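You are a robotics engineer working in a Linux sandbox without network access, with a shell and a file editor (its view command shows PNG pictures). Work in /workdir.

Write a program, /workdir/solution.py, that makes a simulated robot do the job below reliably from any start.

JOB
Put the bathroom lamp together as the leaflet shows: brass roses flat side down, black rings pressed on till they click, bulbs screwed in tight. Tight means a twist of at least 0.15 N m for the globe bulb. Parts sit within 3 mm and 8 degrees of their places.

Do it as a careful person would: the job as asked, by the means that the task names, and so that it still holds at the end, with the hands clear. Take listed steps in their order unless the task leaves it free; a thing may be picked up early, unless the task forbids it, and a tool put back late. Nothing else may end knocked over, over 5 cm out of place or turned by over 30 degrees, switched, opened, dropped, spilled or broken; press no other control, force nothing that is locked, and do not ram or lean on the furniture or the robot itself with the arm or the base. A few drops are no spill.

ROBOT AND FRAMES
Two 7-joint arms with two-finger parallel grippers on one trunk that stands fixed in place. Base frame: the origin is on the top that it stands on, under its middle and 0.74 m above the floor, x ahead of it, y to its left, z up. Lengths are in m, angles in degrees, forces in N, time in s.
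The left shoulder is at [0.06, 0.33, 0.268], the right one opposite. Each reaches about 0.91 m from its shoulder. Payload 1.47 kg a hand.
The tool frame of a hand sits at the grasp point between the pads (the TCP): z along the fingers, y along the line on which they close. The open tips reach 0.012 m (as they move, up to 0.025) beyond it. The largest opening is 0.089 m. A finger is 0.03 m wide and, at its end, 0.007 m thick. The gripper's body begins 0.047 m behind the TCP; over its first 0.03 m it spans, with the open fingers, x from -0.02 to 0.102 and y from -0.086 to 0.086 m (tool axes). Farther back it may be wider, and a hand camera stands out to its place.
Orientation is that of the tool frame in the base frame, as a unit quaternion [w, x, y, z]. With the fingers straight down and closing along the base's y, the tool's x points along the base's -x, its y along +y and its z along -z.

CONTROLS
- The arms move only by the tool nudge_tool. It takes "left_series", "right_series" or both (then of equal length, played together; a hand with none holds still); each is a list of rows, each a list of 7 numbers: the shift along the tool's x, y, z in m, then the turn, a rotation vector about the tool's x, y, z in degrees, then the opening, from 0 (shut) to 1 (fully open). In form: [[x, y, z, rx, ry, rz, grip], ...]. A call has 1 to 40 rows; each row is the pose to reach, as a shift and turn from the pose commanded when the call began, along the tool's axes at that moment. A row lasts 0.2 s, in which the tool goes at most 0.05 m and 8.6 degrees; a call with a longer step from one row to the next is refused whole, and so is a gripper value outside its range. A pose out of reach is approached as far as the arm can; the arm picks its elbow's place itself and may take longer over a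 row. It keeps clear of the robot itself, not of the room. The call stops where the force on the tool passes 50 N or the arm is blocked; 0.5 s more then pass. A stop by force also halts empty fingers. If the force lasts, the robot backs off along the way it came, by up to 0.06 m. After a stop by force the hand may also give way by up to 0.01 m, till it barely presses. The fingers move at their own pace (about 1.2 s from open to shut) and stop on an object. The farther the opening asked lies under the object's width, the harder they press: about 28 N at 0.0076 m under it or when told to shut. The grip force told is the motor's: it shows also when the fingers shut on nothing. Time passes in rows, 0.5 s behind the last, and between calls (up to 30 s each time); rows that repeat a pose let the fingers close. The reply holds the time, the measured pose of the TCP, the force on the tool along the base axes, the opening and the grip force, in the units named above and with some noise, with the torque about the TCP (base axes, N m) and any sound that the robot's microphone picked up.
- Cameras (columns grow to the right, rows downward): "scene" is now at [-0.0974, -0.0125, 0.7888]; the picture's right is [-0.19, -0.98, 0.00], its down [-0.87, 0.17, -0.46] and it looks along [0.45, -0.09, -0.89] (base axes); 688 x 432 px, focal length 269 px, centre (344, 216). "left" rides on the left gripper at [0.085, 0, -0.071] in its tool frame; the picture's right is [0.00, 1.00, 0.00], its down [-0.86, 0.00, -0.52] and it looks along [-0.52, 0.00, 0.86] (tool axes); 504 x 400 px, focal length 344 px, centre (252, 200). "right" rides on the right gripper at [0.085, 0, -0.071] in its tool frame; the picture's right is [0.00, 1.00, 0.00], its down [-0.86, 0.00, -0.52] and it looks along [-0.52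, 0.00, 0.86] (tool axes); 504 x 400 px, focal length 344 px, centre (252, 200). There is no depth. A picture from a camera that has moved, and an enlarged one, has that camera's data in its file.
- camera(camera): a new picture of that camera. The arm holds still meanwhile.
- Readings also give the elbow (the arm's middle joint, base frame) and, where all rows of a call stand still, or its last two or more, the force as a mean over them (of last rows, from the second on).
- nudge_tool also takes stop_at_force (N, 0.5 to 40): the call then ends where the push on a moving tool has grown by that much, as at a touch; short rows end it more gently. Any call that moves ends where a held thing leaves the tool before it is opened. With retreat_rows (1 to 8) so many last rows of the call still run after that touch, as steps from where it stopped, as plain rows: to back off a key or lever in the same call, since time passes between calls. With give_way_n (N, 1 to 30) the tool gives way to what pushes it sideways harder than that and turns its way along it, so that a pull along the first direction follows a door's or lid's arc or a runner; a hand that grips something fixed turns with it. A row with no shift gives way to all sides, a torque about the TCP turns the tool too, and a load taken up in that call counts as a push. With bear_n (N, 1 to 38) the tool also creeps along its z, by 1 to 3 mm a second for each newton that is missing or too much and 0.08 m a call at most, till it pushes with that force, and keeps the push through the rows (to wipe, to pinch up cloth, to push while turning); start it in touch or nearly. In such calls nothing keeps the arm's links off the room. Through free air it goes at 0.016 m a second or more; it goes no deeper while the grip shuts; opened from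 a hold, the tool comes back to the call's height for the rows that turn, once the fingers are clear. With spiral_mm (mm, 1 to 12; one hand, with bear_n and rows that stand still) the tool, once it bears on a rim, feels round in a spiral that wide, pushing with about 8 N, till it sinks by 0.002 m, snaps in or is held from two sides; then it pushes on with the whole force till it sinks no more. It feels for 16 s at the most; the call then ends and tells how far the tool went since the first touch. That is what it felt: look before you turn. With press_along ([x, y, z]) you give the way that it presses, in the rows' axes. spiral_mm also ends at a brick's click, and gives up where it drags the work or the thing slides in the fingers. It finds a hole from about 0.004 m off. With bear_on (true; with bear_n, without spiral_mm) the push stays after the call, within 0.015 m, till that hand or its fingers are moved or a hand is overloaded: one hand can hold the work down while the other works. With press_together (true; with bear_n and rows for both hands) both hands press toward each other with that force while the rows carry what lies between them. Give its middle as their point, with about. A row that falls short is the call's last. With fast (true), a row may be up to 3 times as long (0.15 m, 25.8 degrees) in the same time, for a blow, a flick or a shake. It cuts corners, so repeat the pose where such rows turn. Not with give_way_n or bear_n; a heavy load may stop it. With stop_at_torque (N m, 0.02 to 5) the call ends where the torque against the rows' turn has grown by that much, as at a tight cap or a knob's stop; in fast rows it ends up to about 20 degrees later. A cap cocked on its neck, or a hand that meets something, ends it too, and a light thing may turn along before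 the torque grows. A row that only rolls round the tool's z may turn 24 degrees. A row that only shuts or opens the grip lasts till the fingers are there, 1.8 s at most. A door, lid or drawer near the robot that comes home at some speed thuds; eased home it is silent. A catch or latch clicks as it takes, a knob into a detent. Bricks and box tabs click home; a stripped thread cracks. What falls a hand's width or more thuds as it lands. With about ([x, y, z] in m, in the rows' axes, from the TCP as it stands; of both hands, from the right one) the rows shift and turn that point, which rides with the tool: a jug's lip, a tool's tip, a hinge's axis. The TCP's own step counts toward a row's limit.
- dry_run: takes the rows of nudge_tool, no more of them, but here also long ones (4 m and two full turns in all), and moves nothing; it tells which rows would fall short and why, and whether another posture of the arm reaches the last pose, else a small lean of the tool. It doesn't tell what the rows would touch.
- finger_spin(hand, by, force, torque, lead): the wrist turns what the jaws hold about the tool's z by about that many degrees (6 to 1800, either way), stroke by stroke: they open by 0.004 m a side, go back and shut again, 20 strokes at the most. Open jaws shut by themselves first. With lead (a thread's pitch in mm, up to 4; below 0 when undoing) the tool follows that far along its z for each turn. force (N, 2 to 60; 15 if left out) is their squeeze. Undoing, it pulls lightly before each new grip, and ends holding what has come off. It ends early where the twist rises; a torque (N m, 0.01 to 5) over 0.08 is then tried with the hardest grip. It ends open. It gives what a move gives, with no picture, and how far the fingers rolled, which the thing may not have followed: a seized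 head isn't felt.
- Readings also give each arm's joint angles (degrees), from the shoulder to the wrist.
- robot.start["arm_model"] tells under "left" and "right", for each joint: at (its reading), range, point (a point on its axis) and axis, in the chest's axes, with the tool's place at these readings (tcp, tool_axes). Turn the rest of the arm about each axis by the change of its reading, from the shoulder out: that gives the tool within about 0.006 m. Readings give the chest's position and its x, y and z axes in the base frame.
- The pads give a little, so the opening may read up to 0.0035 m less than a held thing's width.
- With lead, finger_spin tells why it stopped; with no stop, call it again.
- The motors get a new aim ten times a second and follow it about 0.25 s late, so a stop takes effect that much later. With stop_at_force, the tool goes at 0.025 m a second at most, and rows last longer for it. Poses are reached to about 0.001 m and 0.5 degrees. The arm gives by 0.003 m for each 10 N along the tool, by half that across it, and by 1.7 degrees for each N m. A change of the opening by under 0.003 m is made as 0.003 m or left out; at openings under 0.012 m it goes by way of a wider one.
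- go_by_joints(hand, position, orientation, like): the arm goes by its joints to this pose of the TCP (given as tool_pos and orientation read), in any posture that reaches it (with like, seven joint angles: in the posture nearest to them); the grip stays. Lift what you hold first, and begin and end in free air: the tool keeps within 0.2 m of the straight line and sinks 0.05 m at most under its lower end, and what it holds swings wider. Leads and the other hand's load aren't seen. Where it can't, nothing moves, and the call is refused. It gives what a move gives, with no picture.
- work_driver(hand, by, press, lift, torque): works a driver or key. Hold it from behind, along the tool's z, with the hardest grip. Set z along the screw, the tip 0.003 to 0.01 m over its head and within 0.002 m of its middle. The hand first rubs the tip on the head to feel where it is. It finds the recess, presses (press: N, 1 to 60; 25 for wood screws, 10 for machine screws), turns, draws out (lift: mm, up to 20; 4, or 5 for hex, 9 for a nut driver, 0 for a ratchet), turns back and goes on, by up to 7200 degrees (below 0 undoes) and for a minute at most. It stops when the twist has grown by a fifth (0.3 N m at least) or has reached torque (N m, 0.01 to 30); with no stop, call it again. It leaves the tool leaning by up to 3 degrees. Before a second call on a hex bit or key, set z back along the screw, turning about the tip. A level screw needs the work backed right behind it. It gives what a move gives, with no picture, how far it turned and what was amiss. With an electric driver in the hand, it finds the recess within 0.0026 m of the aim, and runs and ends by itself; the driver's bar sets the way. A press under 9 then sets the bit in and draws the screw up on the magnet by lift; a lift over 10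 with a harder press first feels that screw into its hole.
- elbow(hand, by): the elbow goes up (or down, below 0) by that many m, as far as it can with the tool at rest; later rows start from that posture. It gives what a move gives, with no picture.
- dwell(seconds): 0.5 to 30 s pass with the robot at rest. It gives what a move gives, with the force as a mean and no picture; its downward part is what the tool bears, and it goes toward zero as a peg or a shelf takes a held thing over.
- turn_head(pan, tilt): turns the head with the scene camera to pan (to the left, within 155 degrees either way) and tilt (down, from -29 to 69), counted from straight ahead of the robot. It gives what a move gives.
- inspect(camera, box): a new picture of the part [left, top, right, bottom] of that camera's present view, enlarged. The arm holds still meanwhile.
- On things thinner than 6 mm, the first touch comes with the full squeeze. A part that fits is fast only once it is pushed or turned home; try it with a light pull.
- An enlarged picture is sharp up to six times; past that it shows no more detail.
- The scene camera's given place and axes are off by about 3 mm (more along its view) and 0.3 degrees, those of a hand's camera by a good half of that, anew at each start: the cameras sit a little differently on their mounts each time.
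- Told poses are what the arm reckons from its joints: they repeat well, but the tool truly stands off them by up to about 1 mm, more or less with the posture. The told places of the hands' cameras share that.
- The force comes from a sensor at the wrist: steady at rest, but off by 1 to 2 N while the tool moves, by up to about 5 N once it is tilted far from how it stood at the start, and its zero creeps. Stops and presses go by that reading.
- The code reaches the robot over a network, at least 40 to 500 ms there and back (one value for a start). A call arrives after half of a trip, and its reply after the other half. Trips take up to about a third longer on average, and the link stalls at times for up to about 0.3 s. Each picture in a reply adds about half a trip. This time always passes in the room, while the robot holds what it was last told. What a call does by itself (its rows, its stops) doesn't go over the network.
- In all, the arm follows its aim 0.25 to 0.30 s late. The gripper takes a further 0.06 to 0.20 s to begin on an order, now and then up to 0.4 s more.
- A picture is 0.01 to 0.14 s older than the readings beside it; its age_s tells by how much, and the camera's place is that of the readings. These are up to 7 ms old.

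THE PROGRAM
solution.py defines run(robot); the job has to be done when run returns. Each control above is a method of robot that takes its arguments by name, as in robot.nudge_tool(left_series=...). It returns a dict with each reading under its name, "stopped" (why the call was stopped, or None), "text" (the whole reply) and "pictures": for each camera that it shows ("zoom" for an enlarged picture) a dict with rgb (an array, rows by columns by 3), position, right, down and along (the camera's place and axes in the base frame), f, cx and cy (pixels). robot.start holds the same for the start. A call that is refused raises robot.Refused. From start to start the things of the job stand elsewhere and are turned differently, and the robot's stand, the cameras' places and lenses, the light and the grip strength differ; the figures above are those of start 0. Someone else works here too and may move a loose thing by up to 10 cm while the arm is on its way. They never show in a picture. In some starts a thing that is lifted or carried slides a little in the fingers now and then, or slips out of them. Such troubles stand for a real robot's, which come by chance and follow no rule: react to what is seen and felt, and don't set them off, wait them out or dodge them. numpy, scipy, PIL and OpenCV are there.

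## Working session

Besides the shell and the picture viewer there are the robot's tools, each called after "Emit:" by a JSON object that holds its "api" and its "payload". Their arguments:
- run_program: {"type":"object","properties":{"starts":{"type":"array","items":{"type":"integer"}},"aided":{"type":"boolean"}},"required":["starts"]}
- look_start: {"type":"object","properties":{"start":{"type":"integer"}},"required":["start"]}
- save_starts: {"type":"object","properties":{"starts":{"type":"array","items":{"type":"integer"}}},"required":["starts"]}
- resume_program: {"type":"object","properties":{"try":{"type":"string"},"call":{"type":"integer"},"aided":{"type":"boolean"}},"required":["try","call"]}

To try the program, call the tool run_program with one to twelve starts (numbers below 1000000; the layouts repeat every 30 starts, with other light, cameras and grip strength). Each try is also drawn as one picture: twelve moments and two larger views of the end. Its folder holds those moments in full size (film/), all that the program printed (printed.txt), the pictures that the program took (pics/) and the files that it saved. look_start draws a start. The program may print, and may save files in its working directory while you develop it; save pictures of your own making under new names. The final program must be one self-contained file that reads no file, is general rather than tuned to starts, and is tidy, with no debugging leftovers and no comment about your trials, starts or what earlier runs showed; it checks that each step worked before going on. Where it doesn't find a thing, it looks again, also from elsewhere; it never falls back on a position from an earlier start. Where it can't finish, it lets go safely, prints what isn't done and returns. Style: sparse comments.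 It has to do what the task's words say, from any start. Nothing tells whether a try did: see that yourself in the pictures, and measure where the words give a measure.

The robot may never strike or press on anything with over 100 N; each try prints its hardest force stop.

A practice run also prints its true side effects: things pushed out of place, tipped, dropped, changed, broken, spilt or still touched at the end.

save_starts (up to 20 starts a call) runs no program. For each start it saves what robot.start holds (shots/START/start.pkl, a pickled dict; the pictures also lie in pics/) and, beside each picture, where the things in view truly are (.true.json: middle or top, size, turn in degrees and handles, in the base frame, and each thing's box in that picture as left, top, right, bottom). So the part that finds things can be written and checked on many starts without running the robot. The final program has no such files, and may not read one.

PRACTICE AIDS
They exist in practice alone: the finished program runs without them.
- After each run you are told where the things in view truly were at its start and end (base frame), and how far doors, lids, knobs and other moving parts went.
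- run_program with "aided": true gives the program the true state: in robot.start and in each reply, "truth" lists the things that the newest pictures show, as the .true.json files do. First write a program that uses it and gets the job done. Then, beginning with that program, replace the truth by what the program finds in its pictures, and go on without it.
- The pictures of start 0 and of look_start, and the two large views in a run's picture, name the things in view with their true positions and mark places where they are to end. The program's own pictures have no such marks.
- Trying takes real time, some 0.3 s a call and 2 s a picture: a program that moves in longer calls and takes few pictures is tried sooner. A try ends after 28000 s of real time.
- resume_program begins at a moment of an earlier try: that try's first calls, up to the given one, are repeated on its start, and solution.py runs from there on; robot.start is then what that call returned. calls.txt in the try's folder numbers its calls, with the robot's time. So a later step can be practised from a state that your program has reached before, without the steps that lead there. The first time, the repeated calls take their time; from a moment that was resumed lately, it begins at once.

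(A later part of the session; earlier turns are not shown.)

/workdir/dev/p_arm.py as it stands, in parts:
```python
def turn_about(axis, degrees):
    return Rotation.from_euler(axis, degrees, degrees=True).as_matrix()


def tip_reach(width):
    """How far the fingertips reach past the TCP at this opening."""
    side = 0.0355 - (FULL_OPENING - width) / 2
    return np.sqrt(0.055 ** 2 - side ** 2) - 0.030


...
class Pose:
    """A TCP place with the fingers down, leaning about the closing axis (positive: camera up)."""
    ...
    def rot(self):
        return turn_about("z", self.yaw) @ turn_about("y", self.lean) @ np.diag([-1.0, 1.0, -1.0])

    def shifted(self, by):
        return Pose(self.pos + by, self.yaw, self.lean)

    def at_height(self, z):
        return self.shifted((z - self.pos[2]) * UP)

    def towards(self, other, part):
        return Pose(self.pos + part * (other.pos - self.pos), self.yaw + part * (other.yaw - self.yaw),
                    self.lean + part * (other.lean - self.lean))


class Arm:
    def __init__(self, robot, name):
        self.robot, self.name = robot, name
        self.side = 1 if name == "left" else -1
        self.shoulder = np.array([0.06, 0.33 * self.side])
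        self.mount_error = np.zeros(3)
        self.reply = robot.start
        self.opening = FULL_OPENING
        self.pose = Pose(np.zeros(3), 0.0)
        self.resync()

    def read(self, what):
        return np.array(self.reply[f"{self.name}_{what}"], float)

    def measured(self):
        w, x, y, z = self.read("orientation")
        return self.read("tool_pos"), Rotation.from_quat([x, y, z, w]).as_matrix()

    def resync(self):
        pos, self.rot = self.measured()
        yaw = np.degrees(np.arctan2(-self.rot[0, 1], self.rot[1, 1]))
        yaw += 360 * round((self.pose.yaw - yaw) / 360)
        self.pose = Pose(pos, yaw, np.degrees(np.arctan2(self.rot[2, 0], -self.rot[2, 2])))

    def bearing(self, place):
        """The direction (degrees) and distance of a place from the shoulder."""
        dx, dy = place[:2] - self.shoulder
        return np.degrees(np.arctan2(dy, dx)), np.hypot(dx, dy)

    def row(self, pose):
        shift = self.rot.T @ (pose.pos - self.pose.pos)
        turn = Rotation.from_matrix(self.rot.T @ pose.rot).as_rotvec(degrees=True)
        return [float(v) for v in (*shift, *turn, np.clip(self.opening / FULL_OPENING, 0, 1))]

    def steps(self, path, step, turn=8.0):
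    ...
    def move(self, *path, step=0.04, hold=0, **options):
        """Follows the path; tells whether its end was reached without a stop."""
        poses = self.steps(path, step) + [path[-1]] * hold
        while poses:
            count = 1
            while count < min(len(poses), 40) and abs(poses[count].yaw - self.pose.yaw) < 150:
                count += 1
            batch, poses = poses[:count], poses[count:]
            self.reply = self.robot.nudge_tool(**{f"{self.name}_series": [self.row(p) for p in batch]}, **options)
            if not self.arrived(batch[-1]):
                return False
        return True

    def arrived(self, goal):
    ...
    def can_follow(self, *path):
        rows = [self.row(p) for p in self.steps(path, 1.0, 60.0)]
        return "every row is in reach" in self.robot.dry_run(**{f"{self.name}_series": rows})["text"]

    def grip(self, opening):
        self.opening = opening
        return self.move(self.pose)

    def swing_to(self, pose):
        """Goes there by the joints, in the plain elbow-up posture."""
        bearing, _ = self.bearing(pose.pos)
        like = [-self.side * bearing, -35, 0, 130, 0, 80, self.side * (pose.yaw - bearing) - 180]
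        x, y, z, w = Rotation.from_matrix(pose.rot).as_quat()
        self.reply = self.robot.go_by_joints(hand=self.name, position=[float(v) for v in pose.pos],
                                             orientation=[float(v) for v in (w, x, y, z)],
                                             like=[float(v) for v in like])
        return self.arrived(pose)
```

```bash
cd /workdir && cat > dev/p_head.py <<'E'
"""Assembles the bathroom lamp in the leaflet's order: roses, sleeves, locking rings, bulbs.

Everything is located with the hand cameras, by fitting the round edges of the parts.
"""
from dataclasses import dataclass, field

import cv2
import numpy as np
from scipy.spatial.transform import Rotation

UP = np.array([0.0, 0.0, 1.0])
FULL_OPENING = 0.0888
CAMERA_MOUNT = np.array([0.085, 0.0, -0.071])
TRAY_FLOOR = 0.005
SOCKET_TOP = 0.070
SOCKET_PITCH = 0.110
GLOBE_MIDDLE = 0.0575


@dataclass(frozen=True)
class Kind:
    """A sort of part. Heights count from its foot; seat is the foot's height once it is fitted."""
    name: str
    radius: float
    height: float
    seat: float
    grip_height: float
    squeeze: float


ROSE = Kind("rose", 0.026, 0.013, 0.024, 0.0015, 0.008)
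SLEEVE = Kind("sleeve", 0.019, 0.026, 0.037, 0.009, 0.008)
RING = Kind("ring", 0.020, 0.0105, 0.064, 0.002, 0.008)
BULB = Kind("bulb", 0.0225, 0.080, 0.0505, GLOBE_MIDDLE, 0.005)
KINDS = (ROSE, SLEEVE, RING, BULB)


class Trouble(Exception):
    pass

E
cat > dev/p_room.py <<'E'

@dataclass(eq=False)
class Part:
    kind: Kind
    foot: np.ndarray


@dataclass(eq=False)
class Socket:
    top: np.ndarray
    fitted: list = field(default_factory=list)

    def seat(self, kind):
        return np.array([*self.top[:2], kind.seat])


@dataclass
class Hold:
    """A part in the hand: where its foot is in the tool frame, and the lean that keeps it upright."""
    kind: Kind
    foot: np.ndarray
    lean: float

    def pose(self, foot, yaw):
        pose = Pose(foot, yaw, self.lean)
        return pose.shifted(-pose.rot @ self.foot)

    def points(self):
        r = self.kind.radius
        upright = box_points((-r, r), (-r, r), (0, self.kind.height))
        return self.foot + upright @ Pose(UP, 0.0, self.lean).rot


def box_points(*spans):
    axes = [np.linspace(a, b, 1 + int(np.ceil((b - a) / 0.015))) for a, b in spans]
    return np.stack(np.meshgrid(*axes), -1).reshape(-1, 3)


def hand_points(opening):
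    """Points that fill the fingers, knuckles, camera and wrist, in the tool frame."""
    tip, pad = tip_reach(opening), opening / 2
    half = np.vstack([box_points((-0.015, 0.015), (pad, pad + 0.011), (tip - 0.04, tip)),
                      box_points((-0.016, 0.016), (pad, pad + 0.034), (tip - 0.07, tip - 0.045)),
                      box_points((-0.02, 0.02), (0, 0.086), (-0.11, -0.052)),
                      box_points((0.02, 0.102), (0, 0.026), (-0.1, -0.047)),
                      box_points((-0.045, 0.045), (0.02, 0.055), (-0.25, -0.08))])
    return np.vstack([half, half * [1, -1, 1]])


class Room:
    """What is known to stand on the table."""

    def __init__(self):
        self.parts, self.sockets, self.leaflet = [], [], None

    def posts(self, ignore):
        for part in self.parts:
            if part not in ignore:
                yield *part.foot[:2], part.kind.radius, part.foot[2] + part.kind.height
        for socket in self.sockets:
            if socket not in ignore:
                yield *socket.top[:2], 0.0135, SOCKET_TOP
                for kind in socket.fitted:
                    yield *socket.top[:2], kind.radius, kind.seat + kind.height

    def gap(self, poses, points, ignore=()):
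        """The least distance between these tool points and anything in the room."""
        x, y, z = np.vstack([p.pos + points @ p.rot.T for p in poses]).T
        gaps = [np.hypot(np.maximum(np.hypot(x - cx, y - cy) - radius, 0), np.maximum(z - top, 0)).min()
                for cx, cy, radius, top in self.posts(ignore)]
        if self.leaflet is not None:
            fx, fy, yaw = self.leaflet
            behind, aside, _ = turn_about("z", -yaw) @ [x - fx, y - fy, z]
            face = z * np.sin(LEAFLET_LEAN) - behind * np.cos(LEAFLET_LEAN)
            gaps.append(np.max([face, np.abs(aside) - LEAFLET_WIDTH / 2, z - LEAFLET_HEIGHT], 0).min())
        return min(gaps, default=1.0)

E
python3 - <<'E'
s=open('/workdir/dev/p_head.py').read()
s=s.replace("GLOBE_MIDDLE = 0.0575\n","GLOBE_MIDDLE = 0.0575\nLEAFLET_WIDTH, LEAFLET_HEIGHT, LEAFLET_LEAN = 0.42, 0.265, np.radians(27)\n")
open('/workdir/dev/p_head.py','w').write(s)
E
cat runs/008_start17/printed.txt | cut -c1-700 | head -30; cat dev/e5.py | head -60
```

```text
shift t 85.3 pos [0.3913, -0.0401, 0.1255] F [4.0, -0.4, -0.5] T [0.02, -0.05, 0.02] w 0.0443 gf 17.5 stop None
   [] -125.7 [([0.39, -0.04, 0.035], 0, -81.0, [0.0, 0.07]), ([0.39, -0.04, 0.099], 0, -89.0, [0.059, 0.14])]
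down t 86.4 pos [0.3918, -0.0401, 0.1254] F [2.5, 0.7, -0.1] T [0.02, 0.02, 0.02] w 0.0443 gf 17.0 stop stopped in row 3 (right hand): the force on the tool changed by as much as was asked; the commanded pose now lies on the row's line, as far along as the tool got
   ["stopped in row 3 (right hand): the force on the tool changed by as much as was asked; the commanded pose now lies on the row's line, as far along as the tool got"] -125.4 [([0.39, -0.04, 0.035], 0, -81.0, [0.0, 0.07]), ([0.39, -0.04, 0.099], 0, -89.0, [0.059, 0.139])]
down t 87.6 pos [0.3918, -0.04, 0.1254] F [3.9, -0.8, 1.8] T [-0.01, 0.01, 0.02] w 0.0443 gf 17.8 stop None
   [] -125.3 [([0.39, -0.04, 0.035], 0, -81.0, [0.0, 0.07]), ([0.39, -0.04, 0.099], 0, -89.0, [0.059, 0.139])]
spin t 130.5 pos [0.3898, -0.0396, 0.1208] F [0.4, 0.1, 0.0] T [0.01, 0.06, -0.01] w 0.0649 gf 0.1 stop None
   ['fingers rolled: 720.0', 'strokes: 5'] 62.6 [([0.39, -0.04, 0.035], 0, -81.0, [0.0, 0.07]), ([0.39, -0.04, 0.093], 0, -89.0, [0.053, 0.134])]
spin t 168.4 pos [0.3904, -0.04, 0.1193] F [0.4, -0.4, -0.1] T [0.07, 0.07, -0.01] w 0.0651 gf 0.0 stop the twist at the wrist rose to the torque asked for
   ['fingers rolled: 342.0', 'strokes: 5', 'stopped: the twist at the wrist rose to the torque asked for'] 10.9 [([0.39, -0.04, 0.035], 0, -81.0, [0.0, 0.07]), ([0.39, -0.04, 0.091], 0, -81.0, [0.05, 0.131])]
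clock: 168.4
left_tool_pos: [0.3503, 0.1203, 0.1602]
left_orientation: [0.247, 0.548, 0.781, -0.173]
left_ft_force: [-0.1, 0.0, -0.1]
left_mean force: [-0.05, -0.03, 0.0]
left_torque: [-0.01, 0.0, -0.01]
left_width: 0.05
left_grip_force: 0.1
left_joint angles: [91.7, -88.6, -77.4, 161.9, -80.2, 57.5, -175.4]
left_elbow: [0.12, 0.6208, 0.2872]
right_tool_pos: [0.3904, -0.04, 0.1193]
right_orientation: [0.001, 0.847, 0.532, -0.005]
right_ft_force: [0.4, -0.4, -0.1]
right_mean force: [0.22, -0.31, -0.06]
right_torque: [0.07, 0.07, -0.01]
right_width: 0.0651
right_grip_force: 0.0
right_joint angles: [140.1, -39.0, -92.4, 128.6, -46.4, 60.2, 10.9]
right_elbow: [0.2361, -0.4091, 0.4941]
chest position: [0.0, -0.0, 0.268]
def run(robot):
    L=Arm(robot,'left'); R=Arm(robot,'right'); st=robot.start
    R.grip=G(0.041); name='globe bulb'
    S=np.array([0.39,-0.04])
    side=robot.camera(camera='left')['pictures']['left']
    def rep(tag):
        R.say(tag); print('  ',extra(R.last),R.last['right_joint angles'][6],[(t['centre'],t['tilt'],t['yaw'],t['foot_top_z']) for t in R.last['truth'] if t['centre'][2]>0.08 and t['name']==name or t['name']=='lamp bar'])
    R.go(R.p+[-0.001,0,0]); rep('shift')
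    R.go(R.p-[0,0,0.02],step=0.003,stop_at_force=5); rep('down')
    R.go(R.p-[0,0,0.001],hold=2); rep('down')
    zoom_at(robot,'left',side,[*S,0.085],0.05)
    for k in range(3):
        R.last=robot.finger_spin(hand='right',by=720,force=15,torque=0.2,lead=2.8); R.sync(); rep('spin')
        zoom_at(robot,'left',side,[*S,0.085],0.05)
        if R.last['stopped']: break
    print(R.last['text'])
```

```bash
cd /workdir && python3 - <<'E'
s=open('dev/p_arm.py').read()
s=s.replace("""        yaw += 360 * round((self.pose.yaw - yaw) / 360)
""","""        wound = self.bearing(pos)[0] + self.side * (self.read("joint angles")[6] + 180)
        yaw += 360 * round((wound - yaw) / 360)
""")
s=s.replace("""        self.pose = Pose(np.zeros(3), 0.0)
        self.resync()
""","""        self.hold = None
        self.snapped = False
        self.resync()
""")
s=s.replace("""            if not self.arrived(batch[-1]):
""","""            self.snapped |= "snap" in self.reply["text"]
            if not self.arrived(batch[-1]):
""")
s=s.replace("""    def swing_to(self""","""    def spin(self, **options):
        self.reply = self.robot.finger_spin(hand=self.name, **options)
        self.opening = float(self.read("width"))
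        self.resync()
        return self.reply["stopped"]

    def swing_to(self""")
open('dev/p_arm.py','w').write(s)
E
cat > dev/p_eyes_truth.py <<'E'

# ---- dev: perception by truth
import pickle, sys
LOG=[]
TN={'rose':'lamp rose','sleeve':'fluted sleeve','ring':'locking ring','bulb':'globe bulb'}
def dev_save(arm, tag, pic, truth, **kw):
    n=len(LOG)
    cv2.imwrite(f'd{n:03d}_{tag}.png', pic['rgb'][...,::-1])
    pos,rot=arm.measured()
    LOG.append(dict(file=f'd{n:03d}_{tag}.png',tag=tag,arm=arm.name,pos=pos,rot=rot,width=float(arm.read('width')),truth=truth,pic={k:v for k,v in pic.items() if k!='rgb'},**kw))
    pickle.dump(LOG,open('log.pkl','wb'))
def snap(a,tag,**kw):
    r=a.robot.camera(camera=a.name); pic=r['pictures'][a.name]; dev_save(a,tag,pic,r['truth'],**kw); return pic,r['truth']
def zoom(a,pic,at,half,tag,**kw):
    d=np.array(at)-pic['position']; z=d@pic['along']
    u=pic['cx']+pic['f']*(d@pic['right'])/z; v=pic['cy']+pic['f']*(d@pic['down'])/z
    h=pic['f']*half/z
    r=a.robot.inspect(camera=a.name,box=[int(max(0,u-1.26*h)),int(max(0,v-h)),int(min(504,u+1.26*h)),int(min(400,v+h))])
    dev_save(a,tag,r['pictures']['zoom'],r['truth'],**kw)
def feet(truth,kind): return [np.array([*t['centre'][:2],t['foot_top_z'][0]]) for t in truth if t['name']==TN[kind.name]]
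def tops(truth):
    for t in truth:
        if t['name']=='lamp bar':
            u=np.array([np.cos(np.radians(t['yaw'])),np.sin(np.radians(t['yaw'])),0])
            return [np.array([*t['centre'][:2],SOCKET_TOP])+k*.11*u for k in(-1,0,1)]
def note(*a): print(*[np.round(x,4).tolist() if isinstance(x,(np.ndarray,float)) else x for x in a],file=NOTES)
NOTES=open('out.txt','w',buffering=1)
class Eyes:
    def __init__(s,room): s.room=room
    def scan(s,arm):
        pic,truth=snap(arm,'survey')
        for kind in KINDS:
            for f in feet(truth,kind):
                if f[2]<0.022 and not any(np.linalg.norm(p.foot-f)<0.02 for p in s.room.parts): s.room.parts.append(Part(kind,f))
        if tops(truth) and not s.room.sockets: s.room.sockets=[Socket(t) for t in tops(truth)]
        for t in truth:
            if 'leaflet' in t['name']:
                y=t['yaw']+90; s.room.leaflet=(*(np.array(t['centre'])-turn_about('z',y)@[.0965,0,0])[:2],y)
    def locate(s,arm,part):
        pic,truth=snap(arm,'pick_'+part.kind.name,at=part.foot)
        c=[f for f in feet(truth,part.kind) if np.linalg.norm(f-part.foot)<0.03]
        return c[0] if c else None
    def aim(s,arm,socket):
        pic,truth=snap(arm,'aim_'+arm.hold.kind.name,at=socket.top,hold=(arm.hold.foot,arm.hold.lean))
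        zoom(arm,pic,socket.top,0.024,'aimz_'+arm.hold.kind.name)
        pos,rot=arm.measured(); k=arm.hold.kind
        t=min((t for t in truth if t['name']==TN[k.name]),key=lambda t:np.linalg.norm(t['centre']-pos))
        foot=rot.T@(np.array(t['centre'])-k.height/2*UP-pos)
        note('  in hand shift',foot-arm.hold.foot,'tilt',t['tilt'],'w',arm.read('width'),arm.read('grip_force'))
        if np.linalg.norm(foot-arm.hold.foot)>0.0015: arm.hold.foot=foot
        socket.top=min(tops(truth),key=lambda t:np.linalg.norm(t-socket.top))
        return True
    def height_on(s,arm,socket,kind):
        pic,truth=snap(arm,'check_'+kind.name,at=socket.top)
        c=[f for f in feet(truth,kind) if np.linalg.norm(f[:2]-socket.top[:2])<0.004]
        note('  check',c[0]-socket.seat(kind) if c else None)
        return c[0][2] if c else None
E
cat > dev/p_job.py <<'E'

def camera_over(x, y, yaw, height=0.45):
    pose = Pose(np.array([x, y, height]), yaw, 20.0)
    return pose.shifted(-pose.rot @ CAMERA_MOUNT)


def grasp_for(kind, lean):
    """The hold in which the pads' lower corners just clear what the part stands on."""
    reach, slant = tip_reach(2 * kind.radius), np.radians(abs(lean))
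    if kind is BULB:
        contact, height = np.array([0, 0, reach - 0.0156]), kind.grip_height
    else:
        contact = np.array([-0.006 * np.sign(lean), 0, reach])
        height = kind.grip_height + 0.009 * np.sin(slant)
    return Hold(kind, contact - height * UP @ Pose(UP, 0.0, lean).rot, lean)


def aside(pose, by=0.055):
    """The pose drawn back from the camera's side, so that what lay under the fingers is in view."""
    return pose.shifted(turn_about("z", pose.yaw) @ [by, 0, 0])


def wrist_has_room(arm, pose):
    return arm.bearing(pose.pos - 0.25 * pose.rot[:, 2])[1] > 0.165


class Job:
    def __init__(self, robot):
        self.robot = robot
        self.arms = [Arm(robot, "left"), Arm(robot, "right")]
        self.room = Room()
        self.eyes = Eyes(self.room)
        self.active = None

    def outline(self, arm):
        points = hand_points(arm.opening)
        return np.vstack([points, arm.hold.points()]) if arm.hold else points

    def routes(self, arm, goal):
        """Clear ways to the goal, the low and direct ones first."""
        start, points = arm.pose, self.outline(arm)
        middle = start.towards(goal, 0.5)
        detours = [[]] + [[Pose(np.array([x, y, 0.0]), middle.yaw, middle.lean)]
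                          for x in (0.28, 0.34) for y in (middle.pos[1], 0.22 * arm.side, 0.33 * arm.side)]
        low, high = sorted((start.pos[2], goal.pos[2]))
        levels = [(start.pos[2], goal.pos[2])] + [(z, z) for z in (high, high + 0.03, high + 0.06, 0.37) if high <= z]
        for first, last in levels:
            for detour in detours:
                path = [start.at_height(first), *(p.at_height(max(first, last)) for p in detour), goal.at_height(last)]
                poses = arm.steps(path, 0.03, 15.0)
                if (all(wrist_has_room(arm, p) or p.pos[2] > 0.2 for p in poses[1:])
                        and self.room.gap(poses, points) > 0.012):
                    yield path + [goal]

    def approach(self, arm, stances, points, ignore=()):
        """Goes to the start of the best stance. A stance is a cost and the poses that the work needs."""
        ranked = []
        for cost, poses in stances:
            if all(wrist_has_room(arm, p) for p in poses):
                gap = self.room.gap(poses, points, ignore)
                if gap > 0.002:
                    turn = arm.side * (poses[0].yaw - arm.bearing(poses[0].pos)[0])
                    cost += 60 * max(0.02 - gap, 0) + abs(poses[0].yaw - arm.pose.yaw) / 400 + abs(turn - 130) / 400
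                    ranked.append((cost, poses, gap))
        ranked.sort(key=lambda entry: entry[0])
        for n, (_, poses, gap) in enumerate(ranked[:40]):
            for m, (path, _) in enumerate(zip(self.routes(arm, poses[0]), range(2))):
                if arm.can_follow(*path, *poses[1:]):
                    note(' stance', n, m, 'of', len(ranked), 'yaw', poses[0].yaw, 'turn', arm.side * (poses[0].yaw - arm.bearing(poses[0].pos)[0]), 'lean', poses[0].lean, 'gap', gap, 'via', len(path) - 3, 'z', path[-2].pos[2])  #dev
                    if not arm.move(*path, hold=1):
                        raise Trouble(f"the {arm.name} arm was stopped on its way")
                    return poses
        raise Trouble(f"the {arm.name} arm finds no way")

    def yaws(self, arm, place):
        return [arm.bearing(place)[0] + arm.side * turn for turn in range(25, 340, 10)]

    def travel(self, arm, goal):
        for path in self.routes(arm, goal):
            if arm.can_follow(*path):
                return arm.move(*path, hold=1)
        return arm.move(arm.pose.at_height(0.36)) and arm.swing_to(goal)

    def park(self, arm):
        return self.travel(arm, Pose(np.array([0.27, 0.54 * arm.side, 0.30]), 140.0 * arm.side))

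    def use(self, arm):
        if self.active not in (None, arm):
            self.park(self.active)
        self.active = arm
        return arm

    def survey(self):
        for arm in self.arms:
            x, y, _ = arm.pose.pos
            arm.move(Pose(np.array([min(x, 0.4), y, 0.36]), 0.0 if abs(arm.pose.yaw) < 180 else arm.pose.yaw))
        for arm in self.arms:
            arm.swing_to(camera_over(0.32, 0.25 * arm.side, 90.0 * arm.side))
            self.eyes.scan(arm)
        self.park(self.arms[1])
        arm = self.use(self.arms[0])
        arm.move(camera_over(0.29, 0.0, 0.0), hold=1)
        self.eyes.scan(arm)

    def pick(self, part):
        kind = part.kind
        arm = self.use(self.arms[int(part.foot[1] < 0)])
        spread = 2 * kind.radius + 0.016
        stances = []
        for lean in (0.0, -15.0, 15.0, -25.0, 25.0):
            for yaw in self.yaws(arm, part.foot):
                pose = grasp_for(kind, lean).pose(part.foot, yaw)
                stances.append((abs(lean) / 8, [pose.shifted(0.09 * UP), pose]))
        arm.opening = spread
        hover, pose = self.approach(arm, stances, hand_points(spread), [part])
        foot = self.eyes.locate(arm, part)
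        if foot is None:
            self.room.parts.remove(part)
            raise Trouble(f"a {kind.name} is no longer where it was")
        part.foot = foot
        hold = grasp_for(kind, pose.lean)
        pose = hold.pose(foot, pose.yaw)
        arm.move(pose.shifted((kind.height + 0.01) * UP if kind is not BULB else 0.05 * UP), hold=1)
        if not arm.move(pose, step=0.02, hold=1, stop_at_force=10):
            arm.move(hover)
            raise Trouble(f"the fingers met something beside a {kind.name}")
        arm.grip(2 * kind.radius - kind.squeeze)
        note('  gripped', arm.read('width'), arm.read('grip_force'), arm.read('ft_force'))  #dev
        if abs(arm.read("width") - 2 * kind.radius) > 0.003:
            arm.grip(spread)
            arm.move(hover)
            raise Trouble(f"the fingers missed a {kind.name}")
        self.room.parts.remove(part)
        arm.hold = hold
        arm.move(pose.shifted(0.02 * UP), step=0.01)
        arm.move(hold.pose(np.array([*foot[:2], 0.1]), pose.yaw))
        return arm

    def check_hold(self, arm):
        kind = arm.hold.kind
        if abs(arm.read("width") - 2 * kind.radius) > 0.003:
            note('  LOST', arm.read('width'), arm.reply['stopped'])  #dev
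            arm.hold = None
            raise Trouble(f"a {kind.name} slipped out of the fingers")

    def insert(self, arm, socket):
        hold, kind = arm.hold, arm.hold.kind
        stances = []
        for yaw in self.yaws(arm, socket.top):
            above = hold.pose(socket.top + 0.03 * UP, yaw)
            stances.append((0, [aside(above), above, hold.pose(socket.seat(kind), yaw)]))
        self.check_hold(arm)
        view = self.approach(arm, stances, self.outline(arm), [socket])[0]
        self.check_hold(arm)
        self.eyes.aim(arm, socket)
        rim = hold.pose(socket.top + 0.008 * UP, view.yaw)
        arm.move(rim.shifted(0.022 * UP), rim, step=0.02, hold=2)
        error = (arm.measured()[0] - rim.pos) * [1, 1, 0]
        arm.snapped = False
        goal = hold.pose(socket.seat(kind) - 0.001 * UP, view.yaw)
        arm.move(goal, step=0.003, hold=1, stop_at_force=6)
        pos, rot = arm.measured()
        short = (pos + rot @ hold.foot)[2] - kind.seat
        note('  inserted short', short, 'err', error, 'F', arm.read('ft_force'), arm.reply['stopped'] and arm.reply['stopped'][:60], arm.snapped)  #dev
        self.check_hold(arm)
        return view

    def let_go(self, arm):
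        arm.grip(2 * arm.hold.kind.radius + 0.014)
        arm.hold = None

    def look_at(self, arm, socket, kind):
        """Rises clear and tells at what height the part's foot is on this socket, if it is there."""
        top = max(SOCKET_TOP, kind.seat + kind.height)
        arm.move(arm.pose.at_height(top + 0.06), hold=1)
        return self.eyes.height_on(arm, socket, kind)

    def upright_over(self, arm, socket, z, opening):
        arm.opening = opening
        stances = [(0, [pose.shifted(0.05 * UP), pose]) for yaw in self.yaws(arm, socket.top)
                   for pose in [Pose(np.array([*socket.top[:2], z]), yaw)]]
        return self.approach(arm, stances, hand_points(opening), [socket])[1]

    def press_ring(self, arm, socket):
        opening = 0.022
        touch = self.upright_over(arm, socket, RING.seat + RING.height + tip_reach(opening), opening)
        arm.move(touch.shifted(0.008 * UP), hold=3)
        idle = arm.read("ft_force")[2]
        arm.move(touch.shifted(-0.004 * UP), step=0.003, stop_at_force=6)
        for _ in range(12):
            push = arm.read("ft_force")[2] - idle
            note('  press', push, arm.measured()[0] - touch.pos, arm.snapped)  #dev
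            if arm.snapped or push > 46:
                break
            arm.move(arm.pose.shifted(-np.clip((48 - push) / 4000, 0.001, 0.003) * UP), hold=1)
        arm.move(touch.shifted(0.035 * UP))
        return arm.snapped

    def screw_bulb(self, arm, socket):
        if abs(arm.pose.lean) > 3:
            self.let_go(arm)
            self.look_at(arm, socket, BULB)
            z = grasp_for(BULB, 0.0).pose(socket.seat(BULB) + 0.008 * UP, 0.0).pos[2]
            pose = self.upright_over(arm, socket, z, 0.065)
            arm.move(pose, step=0.02, hold=1, stop_at_force=8)
        arm.hold = None
        for _ in range(4):
            stop = arm.spin(by=720, force=15, torque=0.3, lead=2.8)
            note('  spin', stop, arm.reply.get('fingers rolled'), arm.pose.pos, arm.read('joint angles')[6], [l for l in arm.reply['text'].split('\n') if 'heard' in l])  #dev
            if stop:
                break
        return bool(stop)

    def fit(self, kind, socket):
        loose = [part for part in self.room.parts if part.kind is kind]
        if not loose:
            raise Trouble(f"no {kind.name} is in sight")
        arm = self.pick(max(loose, key=lambda part: part.foot[0]))
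        self.insert(arm, socket)
        socket.fitted.append(kind)
        if kind is BULB:
            self.screw_bulb(arm, socket)
        else:
            self.let_go(arm)
        self.look_at(arm, socket, kind)
        if kind is RING and not arm.snapped:
            self.press_ring(arm, socket)

    def assemble(self):
        self.survey()
        for kind in KINDS:
            shoulder = self.arms[int(kind in (RING, BULB))].shoulder
            for socket in sorted(self.room.sockets, key=lambda s: -np.linalg.norm(s.top[:2] - shoulder)):
                note(kind.name, socket.top, 't', self.active.reply['clock'])  #dev
                self.fit(kind, socket)


def run(robot):
    job = Job(robot)
    try:
        job.assemble()
    except Trouble as trouble:
        print(trouble)
        note('TROUBLE', trouble, job.active.reply['text'])  #dev
        snap(job.active, 'trouble')  #dev
        return
    for arm in job.arms:
        job.park(arm)
E
cat dev/p_head.py dev/p_arm.py dev/p_room.py dev/p_eyes_truth.py dev/p_job.py > solution.py && python3 -c "import ast;ast.parse(open('solution.py').read())"
```

```text
(no output)
```

Emit:
{"api": "run_program", "payload": {"starts": [18], "aided": true}}

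```text
start 18: the program ran to its end; ended at 566 s after 259 calls; force stops 0; side effects: none; picture: runs/013_start18/film.png
truly, at the start (base frame, m): lamp bar middle [0.248, 0.07, 0.035], turned -55.0 degrees; lamp rose middle [0.182, 0.35, 0.012], turned -90.0 degrees; fluted sleeve middle [0.182, 0.435, 0.018], turned -90.0 degrees; lamp rose middle [0.27, 0.35, 0.012], turned -90.0 degrees; fluted sleeve middle [0.27, 0.435, 0.018], turned -90.0 degrees; lamp rose middle [0.358, 0.35, 0.012], turned -90.0 degrees; fluted sleeve middle [0.358, 0.435, 0.018], turned -90.0 degrees; locking ring middle [0.185, -0.21, 0.01], turned -88.0 degrees; globe bulb middle [0.188, -0.294, 0.045], turned -88.0 degrees; locking ring middle [0.273, -0.206, 0.01], turned -88.0 degrees; globe bulb middle [0.276, -0.291, 0.045], turned -88.0 degrees; locking ring middle [0.361, -0.203, 0.01], turned -88.0 degrees; globe bulb middle [0.364, -0.288, 0.045], turned -88.0 degrees; bathroom lamp leaflet middle [0.517, 0.08, 0.133], turned -90.0 degrees; blue sleeve tray middle [0.27, 0.39, 0.006], turned -90.0 degrees; blue bulb tray middle [0.275, -0.251, 0.011], turned -88.0 degrees
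truly, at the end (base frame, m): lamp bar middle [0.248, 0.07, 0.035], turned -55.0 degrees; lamp rose middle [0.185, 0.16, 0.031], turned -174.0 degrees; fluted sleeve middle [0.185, 0.16, 0.05], turned -123.0 degrees; lamp rose middle [0.249, 0.07, 0.031], turned -129.0 degrees; fluted sleeve middle [0.249, 0.07, 0.05], turned -111.0 degrees; lamp rose middle [0.311, -0.02, 0.031], turned -39.0 degrees; fluted sleeve middle [0.311, -0.021, 0.05], turned -144.0 degrees; locking ring middle [0.311, -0.02, 0.069], turned -102.0 degrees; globe bulb middle [0.311, -0.02, 0.091], turned -83.0 degrees; locking ring middle [0.248, 0.07, 0.069], turned -75.0 degrees; globe bulb middle [0.248, 0.07, 0.091], turned -33.0 degrees; locking ring middle [0.185, 0.16, 0.069], turned -30.0 degrees; globe bulb middle [0.343, 0.24, 0.017], turned 168.0 degrees; blue sleeve tray middle [0.27, 0.39, 0.006], turned -90.0 degrees; blue bulb tray middle [0.275, -0.251, 0.011], turned -88.0 degrees
```

```bash
cd /workdir && cat runs/013_start18/out.txt | cut -c1-220
```

```text
rose [0.3111, -0.0201, 0.07] t 13.6
 stance 0 0 of 147 yaw 28.8396 turn 25.0 lean 0.0 gap 0.0203 via 0 z 0.1188
  gripped 0.0524 21.4 [-0.4, -0.2, 1.0]
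 stance 0 0 of 32 yaw 80.6478 turn 129.3334 lean 0.0 gap 0.0436 via 0 z 0.1238
  in hand shift [0.0002, -0.0011, 0.0047] tilt 0 w 0.052 21.0
  inserted short -0.0003 err [-0.0006, -0.0003, 0.0] F [-0.4, -0.1, 0.4] stopped in row 20 (left hand): the force on the tool changed False
  check [-0.0001, 0.0001, 0.0]
rose [0.248, 0.07, 0.07] t 40.2
 stance 0 0 of 126 yaw 130.4403 turn 125.0 lean 0.0 gap 0.0215 via 0 z 0.1188
  gripped 0.0536 26.3 [-0.1, -0.4, 0.4]
 stance 0 0 of 32 yaw 90.8698 turn 138.4746 lean 0.0 gap 0.0333 via 0 z 0.1238
  in hand shift [-0.0002, -0.0007, 0.0002] tilt 0 w 0.0536 26.1
  inserted short -0.0002 err [-0.0006, -0.0004, -0.0] F [-0.4, -0.4, 1.9] None False
  check [0.001, 0.0, 0.0]
rose [0.1849, 0.1601, 0.07] t 65.8
 stance 3 0 of 47 yaw 174.3099 turn 164.9963 lean -15.0 gap 0.0207 via 0 z 0.1219
  gripped 0.0532 23.7 [-0.3, -0.1, 0.5]
 stance 0 0 of 24 yaw 91.3236 turn 134.2206 lean -15.0 gap 0.0223 via 0 z 0.1269
  in hand shift [-0.0007, -0.0009, 0.0002] tilt 0 w 0.0532 23.2
  inserted short 0.0 err [-0.0002, 0.0002, 0.0] F [-0.9, 0.8, 4.5] None False
  check [0.0001, -0.0001, 0.0]
sleeve [0.3111, -0.0201, 0.07] t 95.1
 stance 0 0 of 160 yaw 144.4099 turn 125.0 lean 0.0 gap 0.0391 via 0 z 0.1281
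  gripped 0.0384 21.6 [-0.2, -0.1, 0.6]
 stance 0 0 of 32 yaw 90.6478 turn 140.3252 lean 0.0 gap 0.0444 via 0 z 0.1331
  in hand shift [0.0008, -0.0008, 0.0003] tilt 0 w 0.0384 22.0
  inserted short -0.0002 err [-0.0003, 0.0005, -0.0] F [-0.4, 0.1, 0.7] stopped in row 16 (left hand): the force on the tool changed False
  check [-0.0001, -0.0009, 0.0]
sleeve [0.248, 0.07, 0.07] t 121.8
 stance 0 0 of 148 yaw 111.5651 turn 85.0 lean 0.0 gap 0.0281 via 0 z 0.1281
  gripped 0.0389 22.6 [-0.2, -0.4, 0.3]
 stance 0 0 of 32 yaw 90.8698 turn 138.4746 lean 0.0 gap 0.0442 via 0 z 0.1331
  in hand shift [-0.0002, -0.0011, 0.0011] tilt 0 w 0.0389 21.4
  inserted short -0.0002 err [0.0006, 0.0001, 0.0] F [-0.4, -0.1, 0.5] stopped in row 16 (left hand): the force on the tool changed False
  check [0.001, -0.001, 0.0]
sleeve [0.1849, 0.1601, 0.07] t 148.6
 stance 0 0 of 76 yaw 125.7171 turn 85.1535 lean -15.0 gap 0.1501 via 1 z 0.1311
  gripped 0.0384 22.5 [-0.3, -0.3, 0.4]
 stance 0 0 of 28 yaw 91.3236 turn 134.3332 lean -15.0 gap 0.0338 via 1 z 0.1361
  in hand shift [0.0015, -0.0013, 0.0072] tilt 0 w 0.0384 21.6
  inserted short -0.0004 err [-0.0004, -0.0001, -0.0] F [-0.1, 0.1, 0.5] stopped in row 16 (left hand): the force on the tool changed False
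  check [0.0001, -0.0001, 0.0]
ring [0.1849, 0.1601, 0.07] t 173.3
 stance 0 0 of 78 yaw -112.1238 turn 135.0 lean 0.0 gap 0.0264 via 0 z 0.1209
  gripped 0.0404 21.7 [-0.1, -0.3, 0.0]
 stance 0 0 of 32 yaw -59.2978 turn 130.2383 lean 0.0 gap 0.0368 via 0 z 0.1259
  in hand shift [-0.0004, 0.0007, -0.0006] tilt 0 w 0.0396 20.6
  inserted short 0.0 err [0.0018, -0.0003, -0.0] F [-0.5, -1.5, 2.4] None False
  check [0.0001, -0.0001, 0.001]
 stance 0 0 of 32 yaw -59.2978 turn 135.0 lean 0.0 gap 0.0766 via 0 z 0.1495
  press 1.0 [-0.0004, 0.0002, 0.0008] False
  press 6.2 [-0.0004, 0.0004, 0.0007] False
  press 11.7 [-0.0002, 0.0006, 0.0005] False
  press 14.4 [0.0005, 0.0015, -0.0009] True
ring [0.248, 0.07, 0.07] t 213.0
 stance 0 0 of 81 yaw -94.7938 turn 125.0 lean 0.0 gap 0.0285 via 0 z 0.1209
  gripped 0.0404 22.2 [-0.5, -0.3, 0.4]
 stance 0 0 of 32 yaw -80.1735 turn 140.4558 lean 0.0 gap 0.0377 via 0 z 0.1259
  in hand shift [-0.0007, -0.0003, 0.0005] tilt 0 w 0.0404 21.8
  inserted short 0.0012 err [-0.0007, -0.0002, 0.0] F [-0.5, -0.2, 0.9] stopped in row 7 (right hand): the force on the tool changed False
  check [0.001, 0.0, 0.001]
 stance 0 0 of 32 yaw -70.1735 turn 135.0 lean 0.0 gap 0.0714 via 0 z 0.1495
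  press 1.7 [0.0, 0.0006, 0.0009] False
  press 6.5 [0.0003, 0.0007, 0.0009] False
  press 13.3 [0.0005, 0.0011, 0.0007] False
  press 19.8 [0.0005, 0.0015, 0.0004] False
  press 24.3 [0.0014, 0.0025, -0.0004] True
ring [0.3111, -0.0201, 0.07] t 249.3
 stance 0 0 of 60 yaw -71.1691 turn 115.0 lean 0.0 gap 0.0291 via 0 z 0.1209
  gripped 0.0408 23.3 [-0.5, -0.7, 0.3]
 stance 0 0 of 32 yaw -84.0164 turn 128.8336 lean 0.0 gap 0.0629 via 0 z 0.1259
  in hand shift [-0.0, -0.0005, 0.0001] tilt 0 w 0.0408 23.2
  inserted short 0.0016 err [0.0005, 0.0004, -0.0] F [-0.8, -1.0, 0.8] stopped in row 7 (right hand): the force on the tool changed False
  check [-0.0001, 0.0001, 0.001]
 stance 0 0 of 32 yaw -84.0164 turn 135.0 lean 0.0 gap 0.067 via 0 z 0.1495
  press 0.9 [0.0004, 0.0001, 0.0007] False
  press 6.6 [0.0006, 0.0003, 0.0006] False
  press 13.4 [0.0007, 0.0004, 0.0004] False
  press 15.2 [0.0002, 0.0007, -0.0013] True
bulb [0.1849, 0.1601, 0.07] t 283.6
 stance 0 0 of 149 yaw -127.1339 turn 135.0 lean 0.0 gap 0.0197 via 0 z 0.1602
  gripped 0.0444 18.5 [-0.4, -0.5, 0.2]
 stance 0 0 of 32 yaw -59.2978 turn 130.2383 lean 0.0 gap 0.0283 via 0 z 0.1652
  in hand shift [0.0004, 0.0, 0.0007] tilt 0 w 0.0444 18.2
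  inserted short 0.0481 err [0.0237, -0.0387, 0.0] F [-0.4, -0.3, -0.4] None False
  spin the grip shut on nothing 170.0 [0.2103, 0.1214, 0.1607] 175.3 []
  check None
bulb [0.248, 0.07, 0.07] t 329.5
 stance 0 0 of 126 yaw -134.7652 turn 145.0 lean 0.0 gap 0.0275 via 0 z 0.1602
  gripped 0.0444 16.6 [0.1, -0.1, -0.1]
 stance 0 0 of 32 yaw -80.1735 turn 140.4558 lean 0.0 gap 0.0285 via 0 z 0.1652
  in hand shift [0.0009, 0.0005, -0.0002] tilt 0 w 0.0444 16.4
  inserted short 0.0087 err [-0.0005, -0.0004, 0.0] F [-0.1, -0.8, 0.0] stopped in row 9 (right hand): the force on the tool changed False
  spin None 720.0 [0.2478, 0.0695, 0.1196] 155.4 []
  spin the twist at the wrist rose to the torque asked for 360.0 [0.248, 0.07, 0.1184] 10.1 []
  check [0.0, 0.0, -0.0005]
bulb [0.3111, -0.0201, 0.07] t 444.8
 stance 0 0 of 56 yaw -99.2914 turn 115.7726 lean -15.0 gap 0.1632 via 0 z 0.1599
  gripped 0.0437 17.0 [-0.2, -0.4, 0.8]
 stance 0 0 of 32 yaw -94.0164 turn 140.1106 lean -15.0 gap 0.0235 via 0 z 0.1649
  in hand shift [0.0006, 0.0003, -0.0001] tilt 1 w 0.0437 17.4
  inserted short 0.0092 err [-0.0012, -0.0006, 0.0] F [0.1, -0.8, 0.4] stopped in row 9 (right hand): the force on the tool changed False
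  check [-0.0001, 0.0001, 0.0085]
 stance 0 0 of 32 yaw -84.0164 turn 135.0 lean 0.0 gap 0.0406 via 0 z 0.1737
  spin None 720.0 [0.311, -0.021, 0.1206] 135.1 []
  spin the twist at the wrist rose to the torque asked for 331.0 [0.3105, -0.0206, 0.1183] 84.9 []
  check [-0.0001, 0.0001, -0.0005]
```

View /workdir/runs/013_start18/film.png

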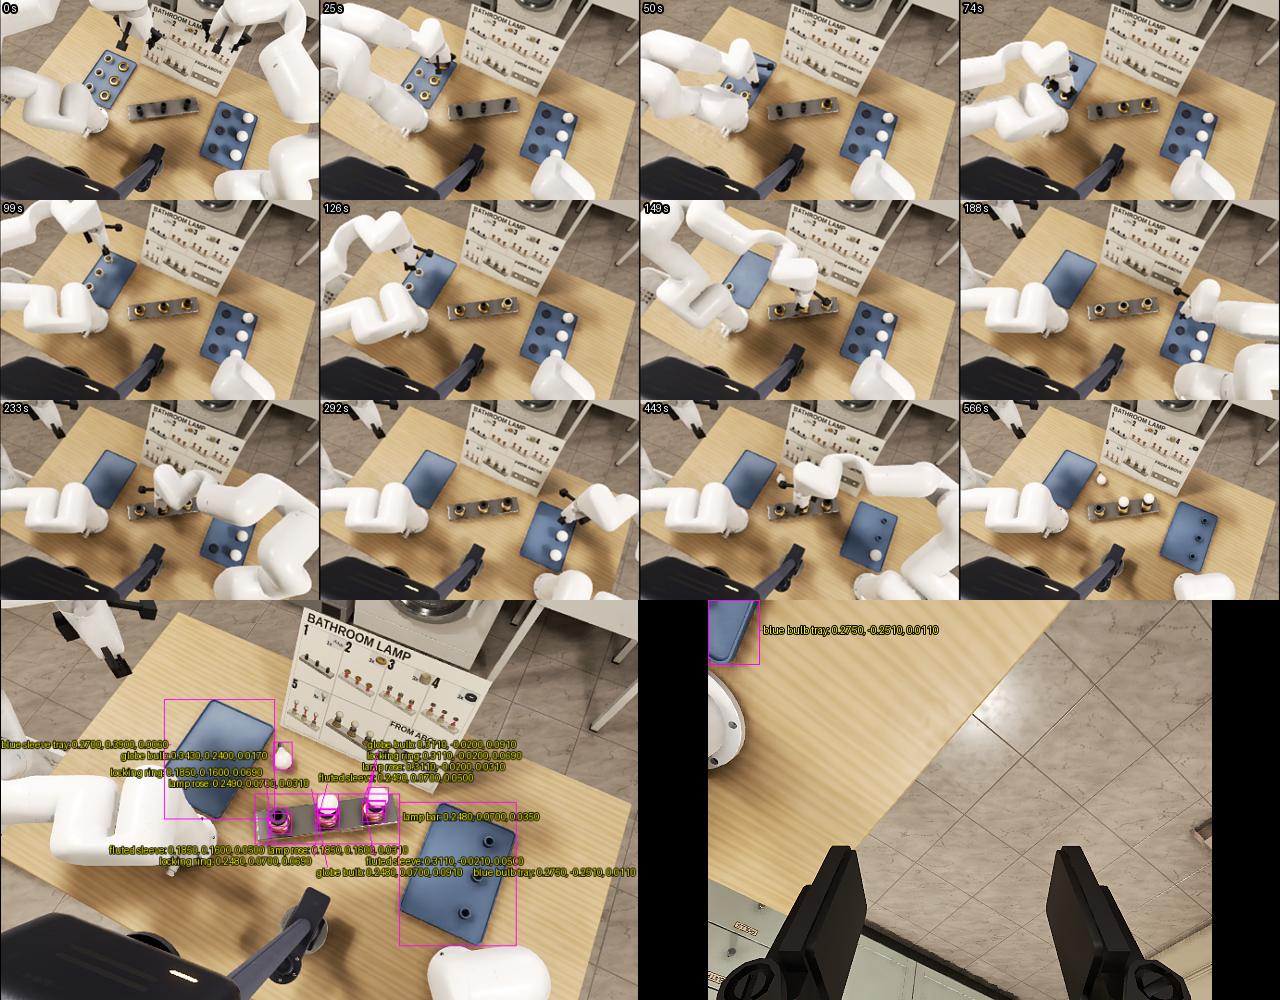

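```bash
cd /workdir && grep -n -i -E "short|stop" runs/013_start18/calls.txt | cut -c1-260 | head -20; awk '$0 ~ /^ *(20[0-9]|21[0-9])/' runs/013_start18/calls.txt | cut -c1-240
```

```text
200 289.0 s nudge_tool
201 292.0 s nudge_tool
202 293.6 s nudge_tool
203 295.0 s nudge_tool
204 296.2 s nudge_tool
205 296.5 s dry_run
206 300.1 s nudge_tool
207 300.3 s camera
208 300.8 s inspect
209 302.1 s nudge_tool
210 303.3 s nudge_tool
211 327.5 s finger_spin
212 329.5 s nudge_tool
213 329.8 s camera
214 330.3 s dry_run
215 335.7 s nudge_tool
216 336.0 s camera
217 337.3 s nudge_tool
218 340.3 s nudge_tool
219 342.3 s nudge_tool
```

```bash
cd /workdir && cat dev/p_head.py dev/p_arm.py > solution.py && cat >> solution.py <<'E'
def run(robot):
    a=Arm.__new__(Arm); 
    r=robot.dwell(seconds=0.5); robot.start.update(r)
    a=Arm(robot,'right'); print(a.pose,a.read('joint angles'),a.read('elbow')); a.opening=0.04
    g=Pose(np.array([0.1849,0.1601,0.1652]),a.pose.yaw)
    rows=[a.row(p) for p in a.steps([g,g.shifted(-.022*UP)],0.02)]
    print(robot.dry_run(right_series=rows)['text'][-600:])
    a.move(g,g.shifted(-.022*UP),step=0.02,hold=2); print(a.reply['text'][-900:])
E
```

```text
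(no output)
```

Emit:
{"api": "resume_program", "payload": {"try": "runs/013_start18", "call": 208}}

```text
start 18: the program ran to its end; ended at 304 s after 3 calls; force stops 0; side effects: ml bulb is still touched; picture: runs/014_start18/film.png
truly, at the start (base frame, m): lamp bar middle [0.248, 0.07, 0.035], turned -55.0 degrees; lamp rose middle [0.182, 0.35, 0.012], turned -90.0 degrees; fluted sleeve middle [0.182, 0.435, 0.018], turned -90.0 degrees; lamp rose middle [0.27, 0.35, 0.012], turned -90.0 degrees; fluted sleeve middle [0.27, 0.435, 0.018], turned -90.0 degrees; lamp rose middle [0.358, 0.35, 0.012], turned -90.0 degrees; fluted sleeve middle [0.358, 0.435, 0.018], turned -90.0 degrees; locking ring middle [0.185, -0.21, 0.01], turned -88.0 degrees; globe bulb middle [0.188, -0.294, 0.045], turned -88.0 degrees; locking ring middle [0.273, -0.206, 0.01], turned -88.0 degrees; globe bulb middle [0.276, -0.291, 0.045], turned -88.0 degrees; locking ring middle [0.361, -0.203, 0.01], turned -88.0 degrees; globe bulb middle [0.364, -0.288, 0.045], turned -88.0 degrees; bathroom lamp leaflet middle [0.517, 0.08, 0.133], turned -90.0 degrees; blue sleeve tray middle [0.27, 0.39, 0.006], turned -90.0 degrees; blue bulb tray middle [0.275, -0.251, 0.011], turned -88.0 degrees
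truly, at the end (base frame, m): lamp bar middle [0.248, 0.07, 0.035], turned -55.0 degrees; lamp rose middle [0.185, 0.16, 0.031], turned -174.0 degrees; fluted sleeve middle [0.185, 0.16, 0.05], turned -123.0 degrees; lamp rose middle [0.249, 0.07, 0.031], turned -129.0 degrees; fluted sleeve middle [0.249, 0.07, 0.05], turned -111.0 degrees; lamp rose middle [0.311, -0.02, 0.031], turned -39.0 degrees; fluted sleeve middle [0.311, -0.021, 0.05], turned -144.0 degrees; locking ring middle [0.311, -0.02, 0.069], turned -102.0 degrees; globe bulb middle [0.188, -0.294, 0.045], turned -88.0 degrees; locking ring middle [0.248, 0.07, 0.069], turned -75.0 degrees; globe bulb middle [0.276, -0.291, 0.045], turned -88.0 degrees; locking ring middle [0.185, 0.16, 0.069], turned -30.0 degrees; globe bulb middle [0.209, 0.122, 0.14], turned -20.0 degrees; bathroom lamp leaflet middle [0.517, 0.08, 0.133], turned -90.0 degrees; blue sleeve tray middle [0.27, 0.39, 0.006], turned -90.0 degrees; blue bulb tray middle [0.275, -0.251, 0.011], turned -88.0 degrees
Pose(pos=array([0.2129, 0.1137, 0.1646]), yaw=np.float64(-59.5892344083322), lean=np.float64(0.0)) [175.3 -61.7 -82.  117.8 -61.3  83.5  -7. ] [ 0.3182 -0.2992  0.4129]
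right hand would fall short: row 1, 2, 3, 4, 5 (row 1: joint 1 at its end (1 is at the shoulder); short by 0.009 m and 0.0 degrees; another posture of the arm reaches the last pose)
5401, 0.3001]
left_orientation: [0.0, 0.939, -0.344, -0.001]
left_ft_force: [-0.5, -0.2, -0.1]
left_torque: [0.04, -0.07, 0.01]
left_width: 0.0524
left_grip_force: 0.0
left_joint angles: [64.0, -92.9, -39.0, 128.5, -54.8, 129.8, -16.0]
left_elbow: [-0.0401, 0.609, 0.2939]
right_tool_pos: [0.2081, 0.122, 0.1655]
right_orientation: [0.002, 0.495, 0.869, 0.003]
right_ft_force: [-0.4, -0.2, -0.4]
right_torque: [0.04, -0.05, -0.01]
right_width: 0.0444
right_grip_force: 17.8
right_joint angles: [175.3, -43.0, -90.1, 118.5, -47.1, 69.4, -15.1]
right_elbow: [0.263, -0.2942, 0.482]
right hand out of reach, approached as far as the arm can: row 1 (row 1: joint 1 at its end (1 is at the shoulder); short by 0.009 m and 0.0 degrees)
right joints allow a turn about the tool's z of: [190.0, -160.0]
chest position: [0.0001, -0.0001, 0.2678]
chest axes: [[1.0, 0.0, 0.0], [0.0, 1.0, 0.0], [0.0, 0.0, 1.0]]
```

```bash
cd /workdir && cat dev/p_head.py dev/p_arm.py > solution.py && cat >> solution.py <<'E'
def run(robot):
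    import sys; sys.stdout=open('out.txt','w',buffering=1)
    r=robot.dwell(seconds=0.5); robot.start.update(r)
    a=Arm(robot,'right'); print(a.pose,a.read('joint angles'),a.read('elbow')); a.opening=0.04
    print([ (j['range']) for j in robot.start['arm_model']['right']['joints']] if 'arm_model' in robot.start else '')
    def say(t): print(t,a.reply['clock'],a.read('tool_pos'),a.read('joint angles'),a.read('elbow'),[l for l in a.reply['text'].split('\n') if not l.startswith(('left_','right_','chest','clock'))])
    a.reply=robot.elbow(hand='right',by=0.15); say('elbow')
    g=Pose(np.array([0.1849,0.1601,0.1652]),a.pose.yaw)
    a.move(g,step=0.02,hold=2); say('moved')
    a.move(g,hold=20); say('held')
    for k in range(3):
        a.move(g.shifted(0.03*UP),g,step=0.003); say('updown')
    a.reply=robot.elbow(hand='right',by=0.15); say('elbow')
    a.move(g.shifted([0.1,-0.3,0.03]),g); say('there and back')
    a.swing_to(g.shifted(0.02*UP)); say('swing')
    a.move(g.shifted([0.1,-0.3,0.03]),g); say('there and back')
E
```

```text
(no output)
```

Emit:
{"api": "resume_program", "payload": {"try": "runs/013_start18", "call": 208}}

```text
start 18: the program crashed; ended at 302 s after 1 calls; force stops 0; side effects: ml bulb is still touched; picture: runs/015_start18/film.png
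truly, at the start (base frame, m): lamp bar middle [0.248, 0.07, 0.035], turned -55.0 degrees; lamp rose middle [0.182, 0.35, 0.012], turned -90.0 degrees; fluted sleeve middle [0.182, 0.435, 0.018], turned -90.0 degrees; lamp rose middle [0.27, 0.35, 0.012], turned -90.0 degrees; fluted sleeve middle [0.27, 0.435, 0.018], turned -90.0 degrees; lamp rose middle [0.358, 0.35, 0.012], turned -90.0 degrees; fluted sleeve middle [0.358, 0.435, 0.018], turned -90.0 degrees; locking ring middle [0.185, -0.21, 0.01], turned -88.0 degrees; globe bulb middle [0.188, -0.294, 0.045], turned -88.0 degrees; locking ring middle [0.273, -0.206, 0.01], turned -88.0 degrees; globe bulb middle [0.276, -0.291, 0.045], turned -88.0 degrees; locking ring middle [0.361, -0.203, 0.01], turned -88.0 degrees; globe bulb middle [0.364, -0.288, 0.045], turned -88.0 degrees; bathroom lamp leaflet middle [0.517, 0.08, 0.133], turned -90.0 degrees; blue sleeve tray middle [0.27, 0.39, 0.006], turned -90.0 degrees; blue bulb tray middle [0.275, -0.251, 0.011], turned -88.0 degrees
truly, at the end (base frame, m): lamp bar middle [0.248, 0.07, 0.035], turned -55.0 degrees; lamp rose middle [0.185, 0.16, 0.031], turned -174.0 degrees; fluted sleeve middle [0.185, 0.16, 0.05], turned -123.0 degrees; lamp rose middle [0.249, 0.07, 0.031], turned -129.0 degrees; fluted sleeve middle [0.249, 0.07, 0.05], turned -111.0 degrees; lamp rose middle [0.311, -0.02, 0.031], turned -39.0 degrees; fluted sleeve middle [0.311, -0.021, 0.05], turned -144.0 degrees; locking ring middle [0.311, -0.02, 0.069], turned -102.0 degrees; globe bulb middle [0.188, -0.294, 0.045], turned -88.0 degrees; locking ring middle [0.248, 0.07, 0.069], turned -75.0 degrees; globe bulb middle [0.276, -0.291, 0.045], turned -88.0 degrees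; locking ring middle [0.185, 0.16, 0.069], turned -30.0 degrees; globe bulb middle [0.213, 0.114, 0.14], turned -20.0 degrees; bathroom lamp leaflet middle [0.517, 0.08, 0.133], turned -90.0 degrees; blue sleeve tray middle [0.27, 0.39, 0.006], turned -90.0 degrees; blue bulb tray middle [0.275, -0.251, 0.011], turned -88.0 degrees
Traceback (most recent call last):
  File "solution.py", line 172, in run
    print([ (j['range']) for j in robot.start['arm_model']['right']['joints']] if 'arm_model' in robot.start else '')
                                  ~~~~~~~~~~~~~~~~~~~~~~~~~~~~~~~~~^^^^^^^^^^
KeyError: 'joints'
```

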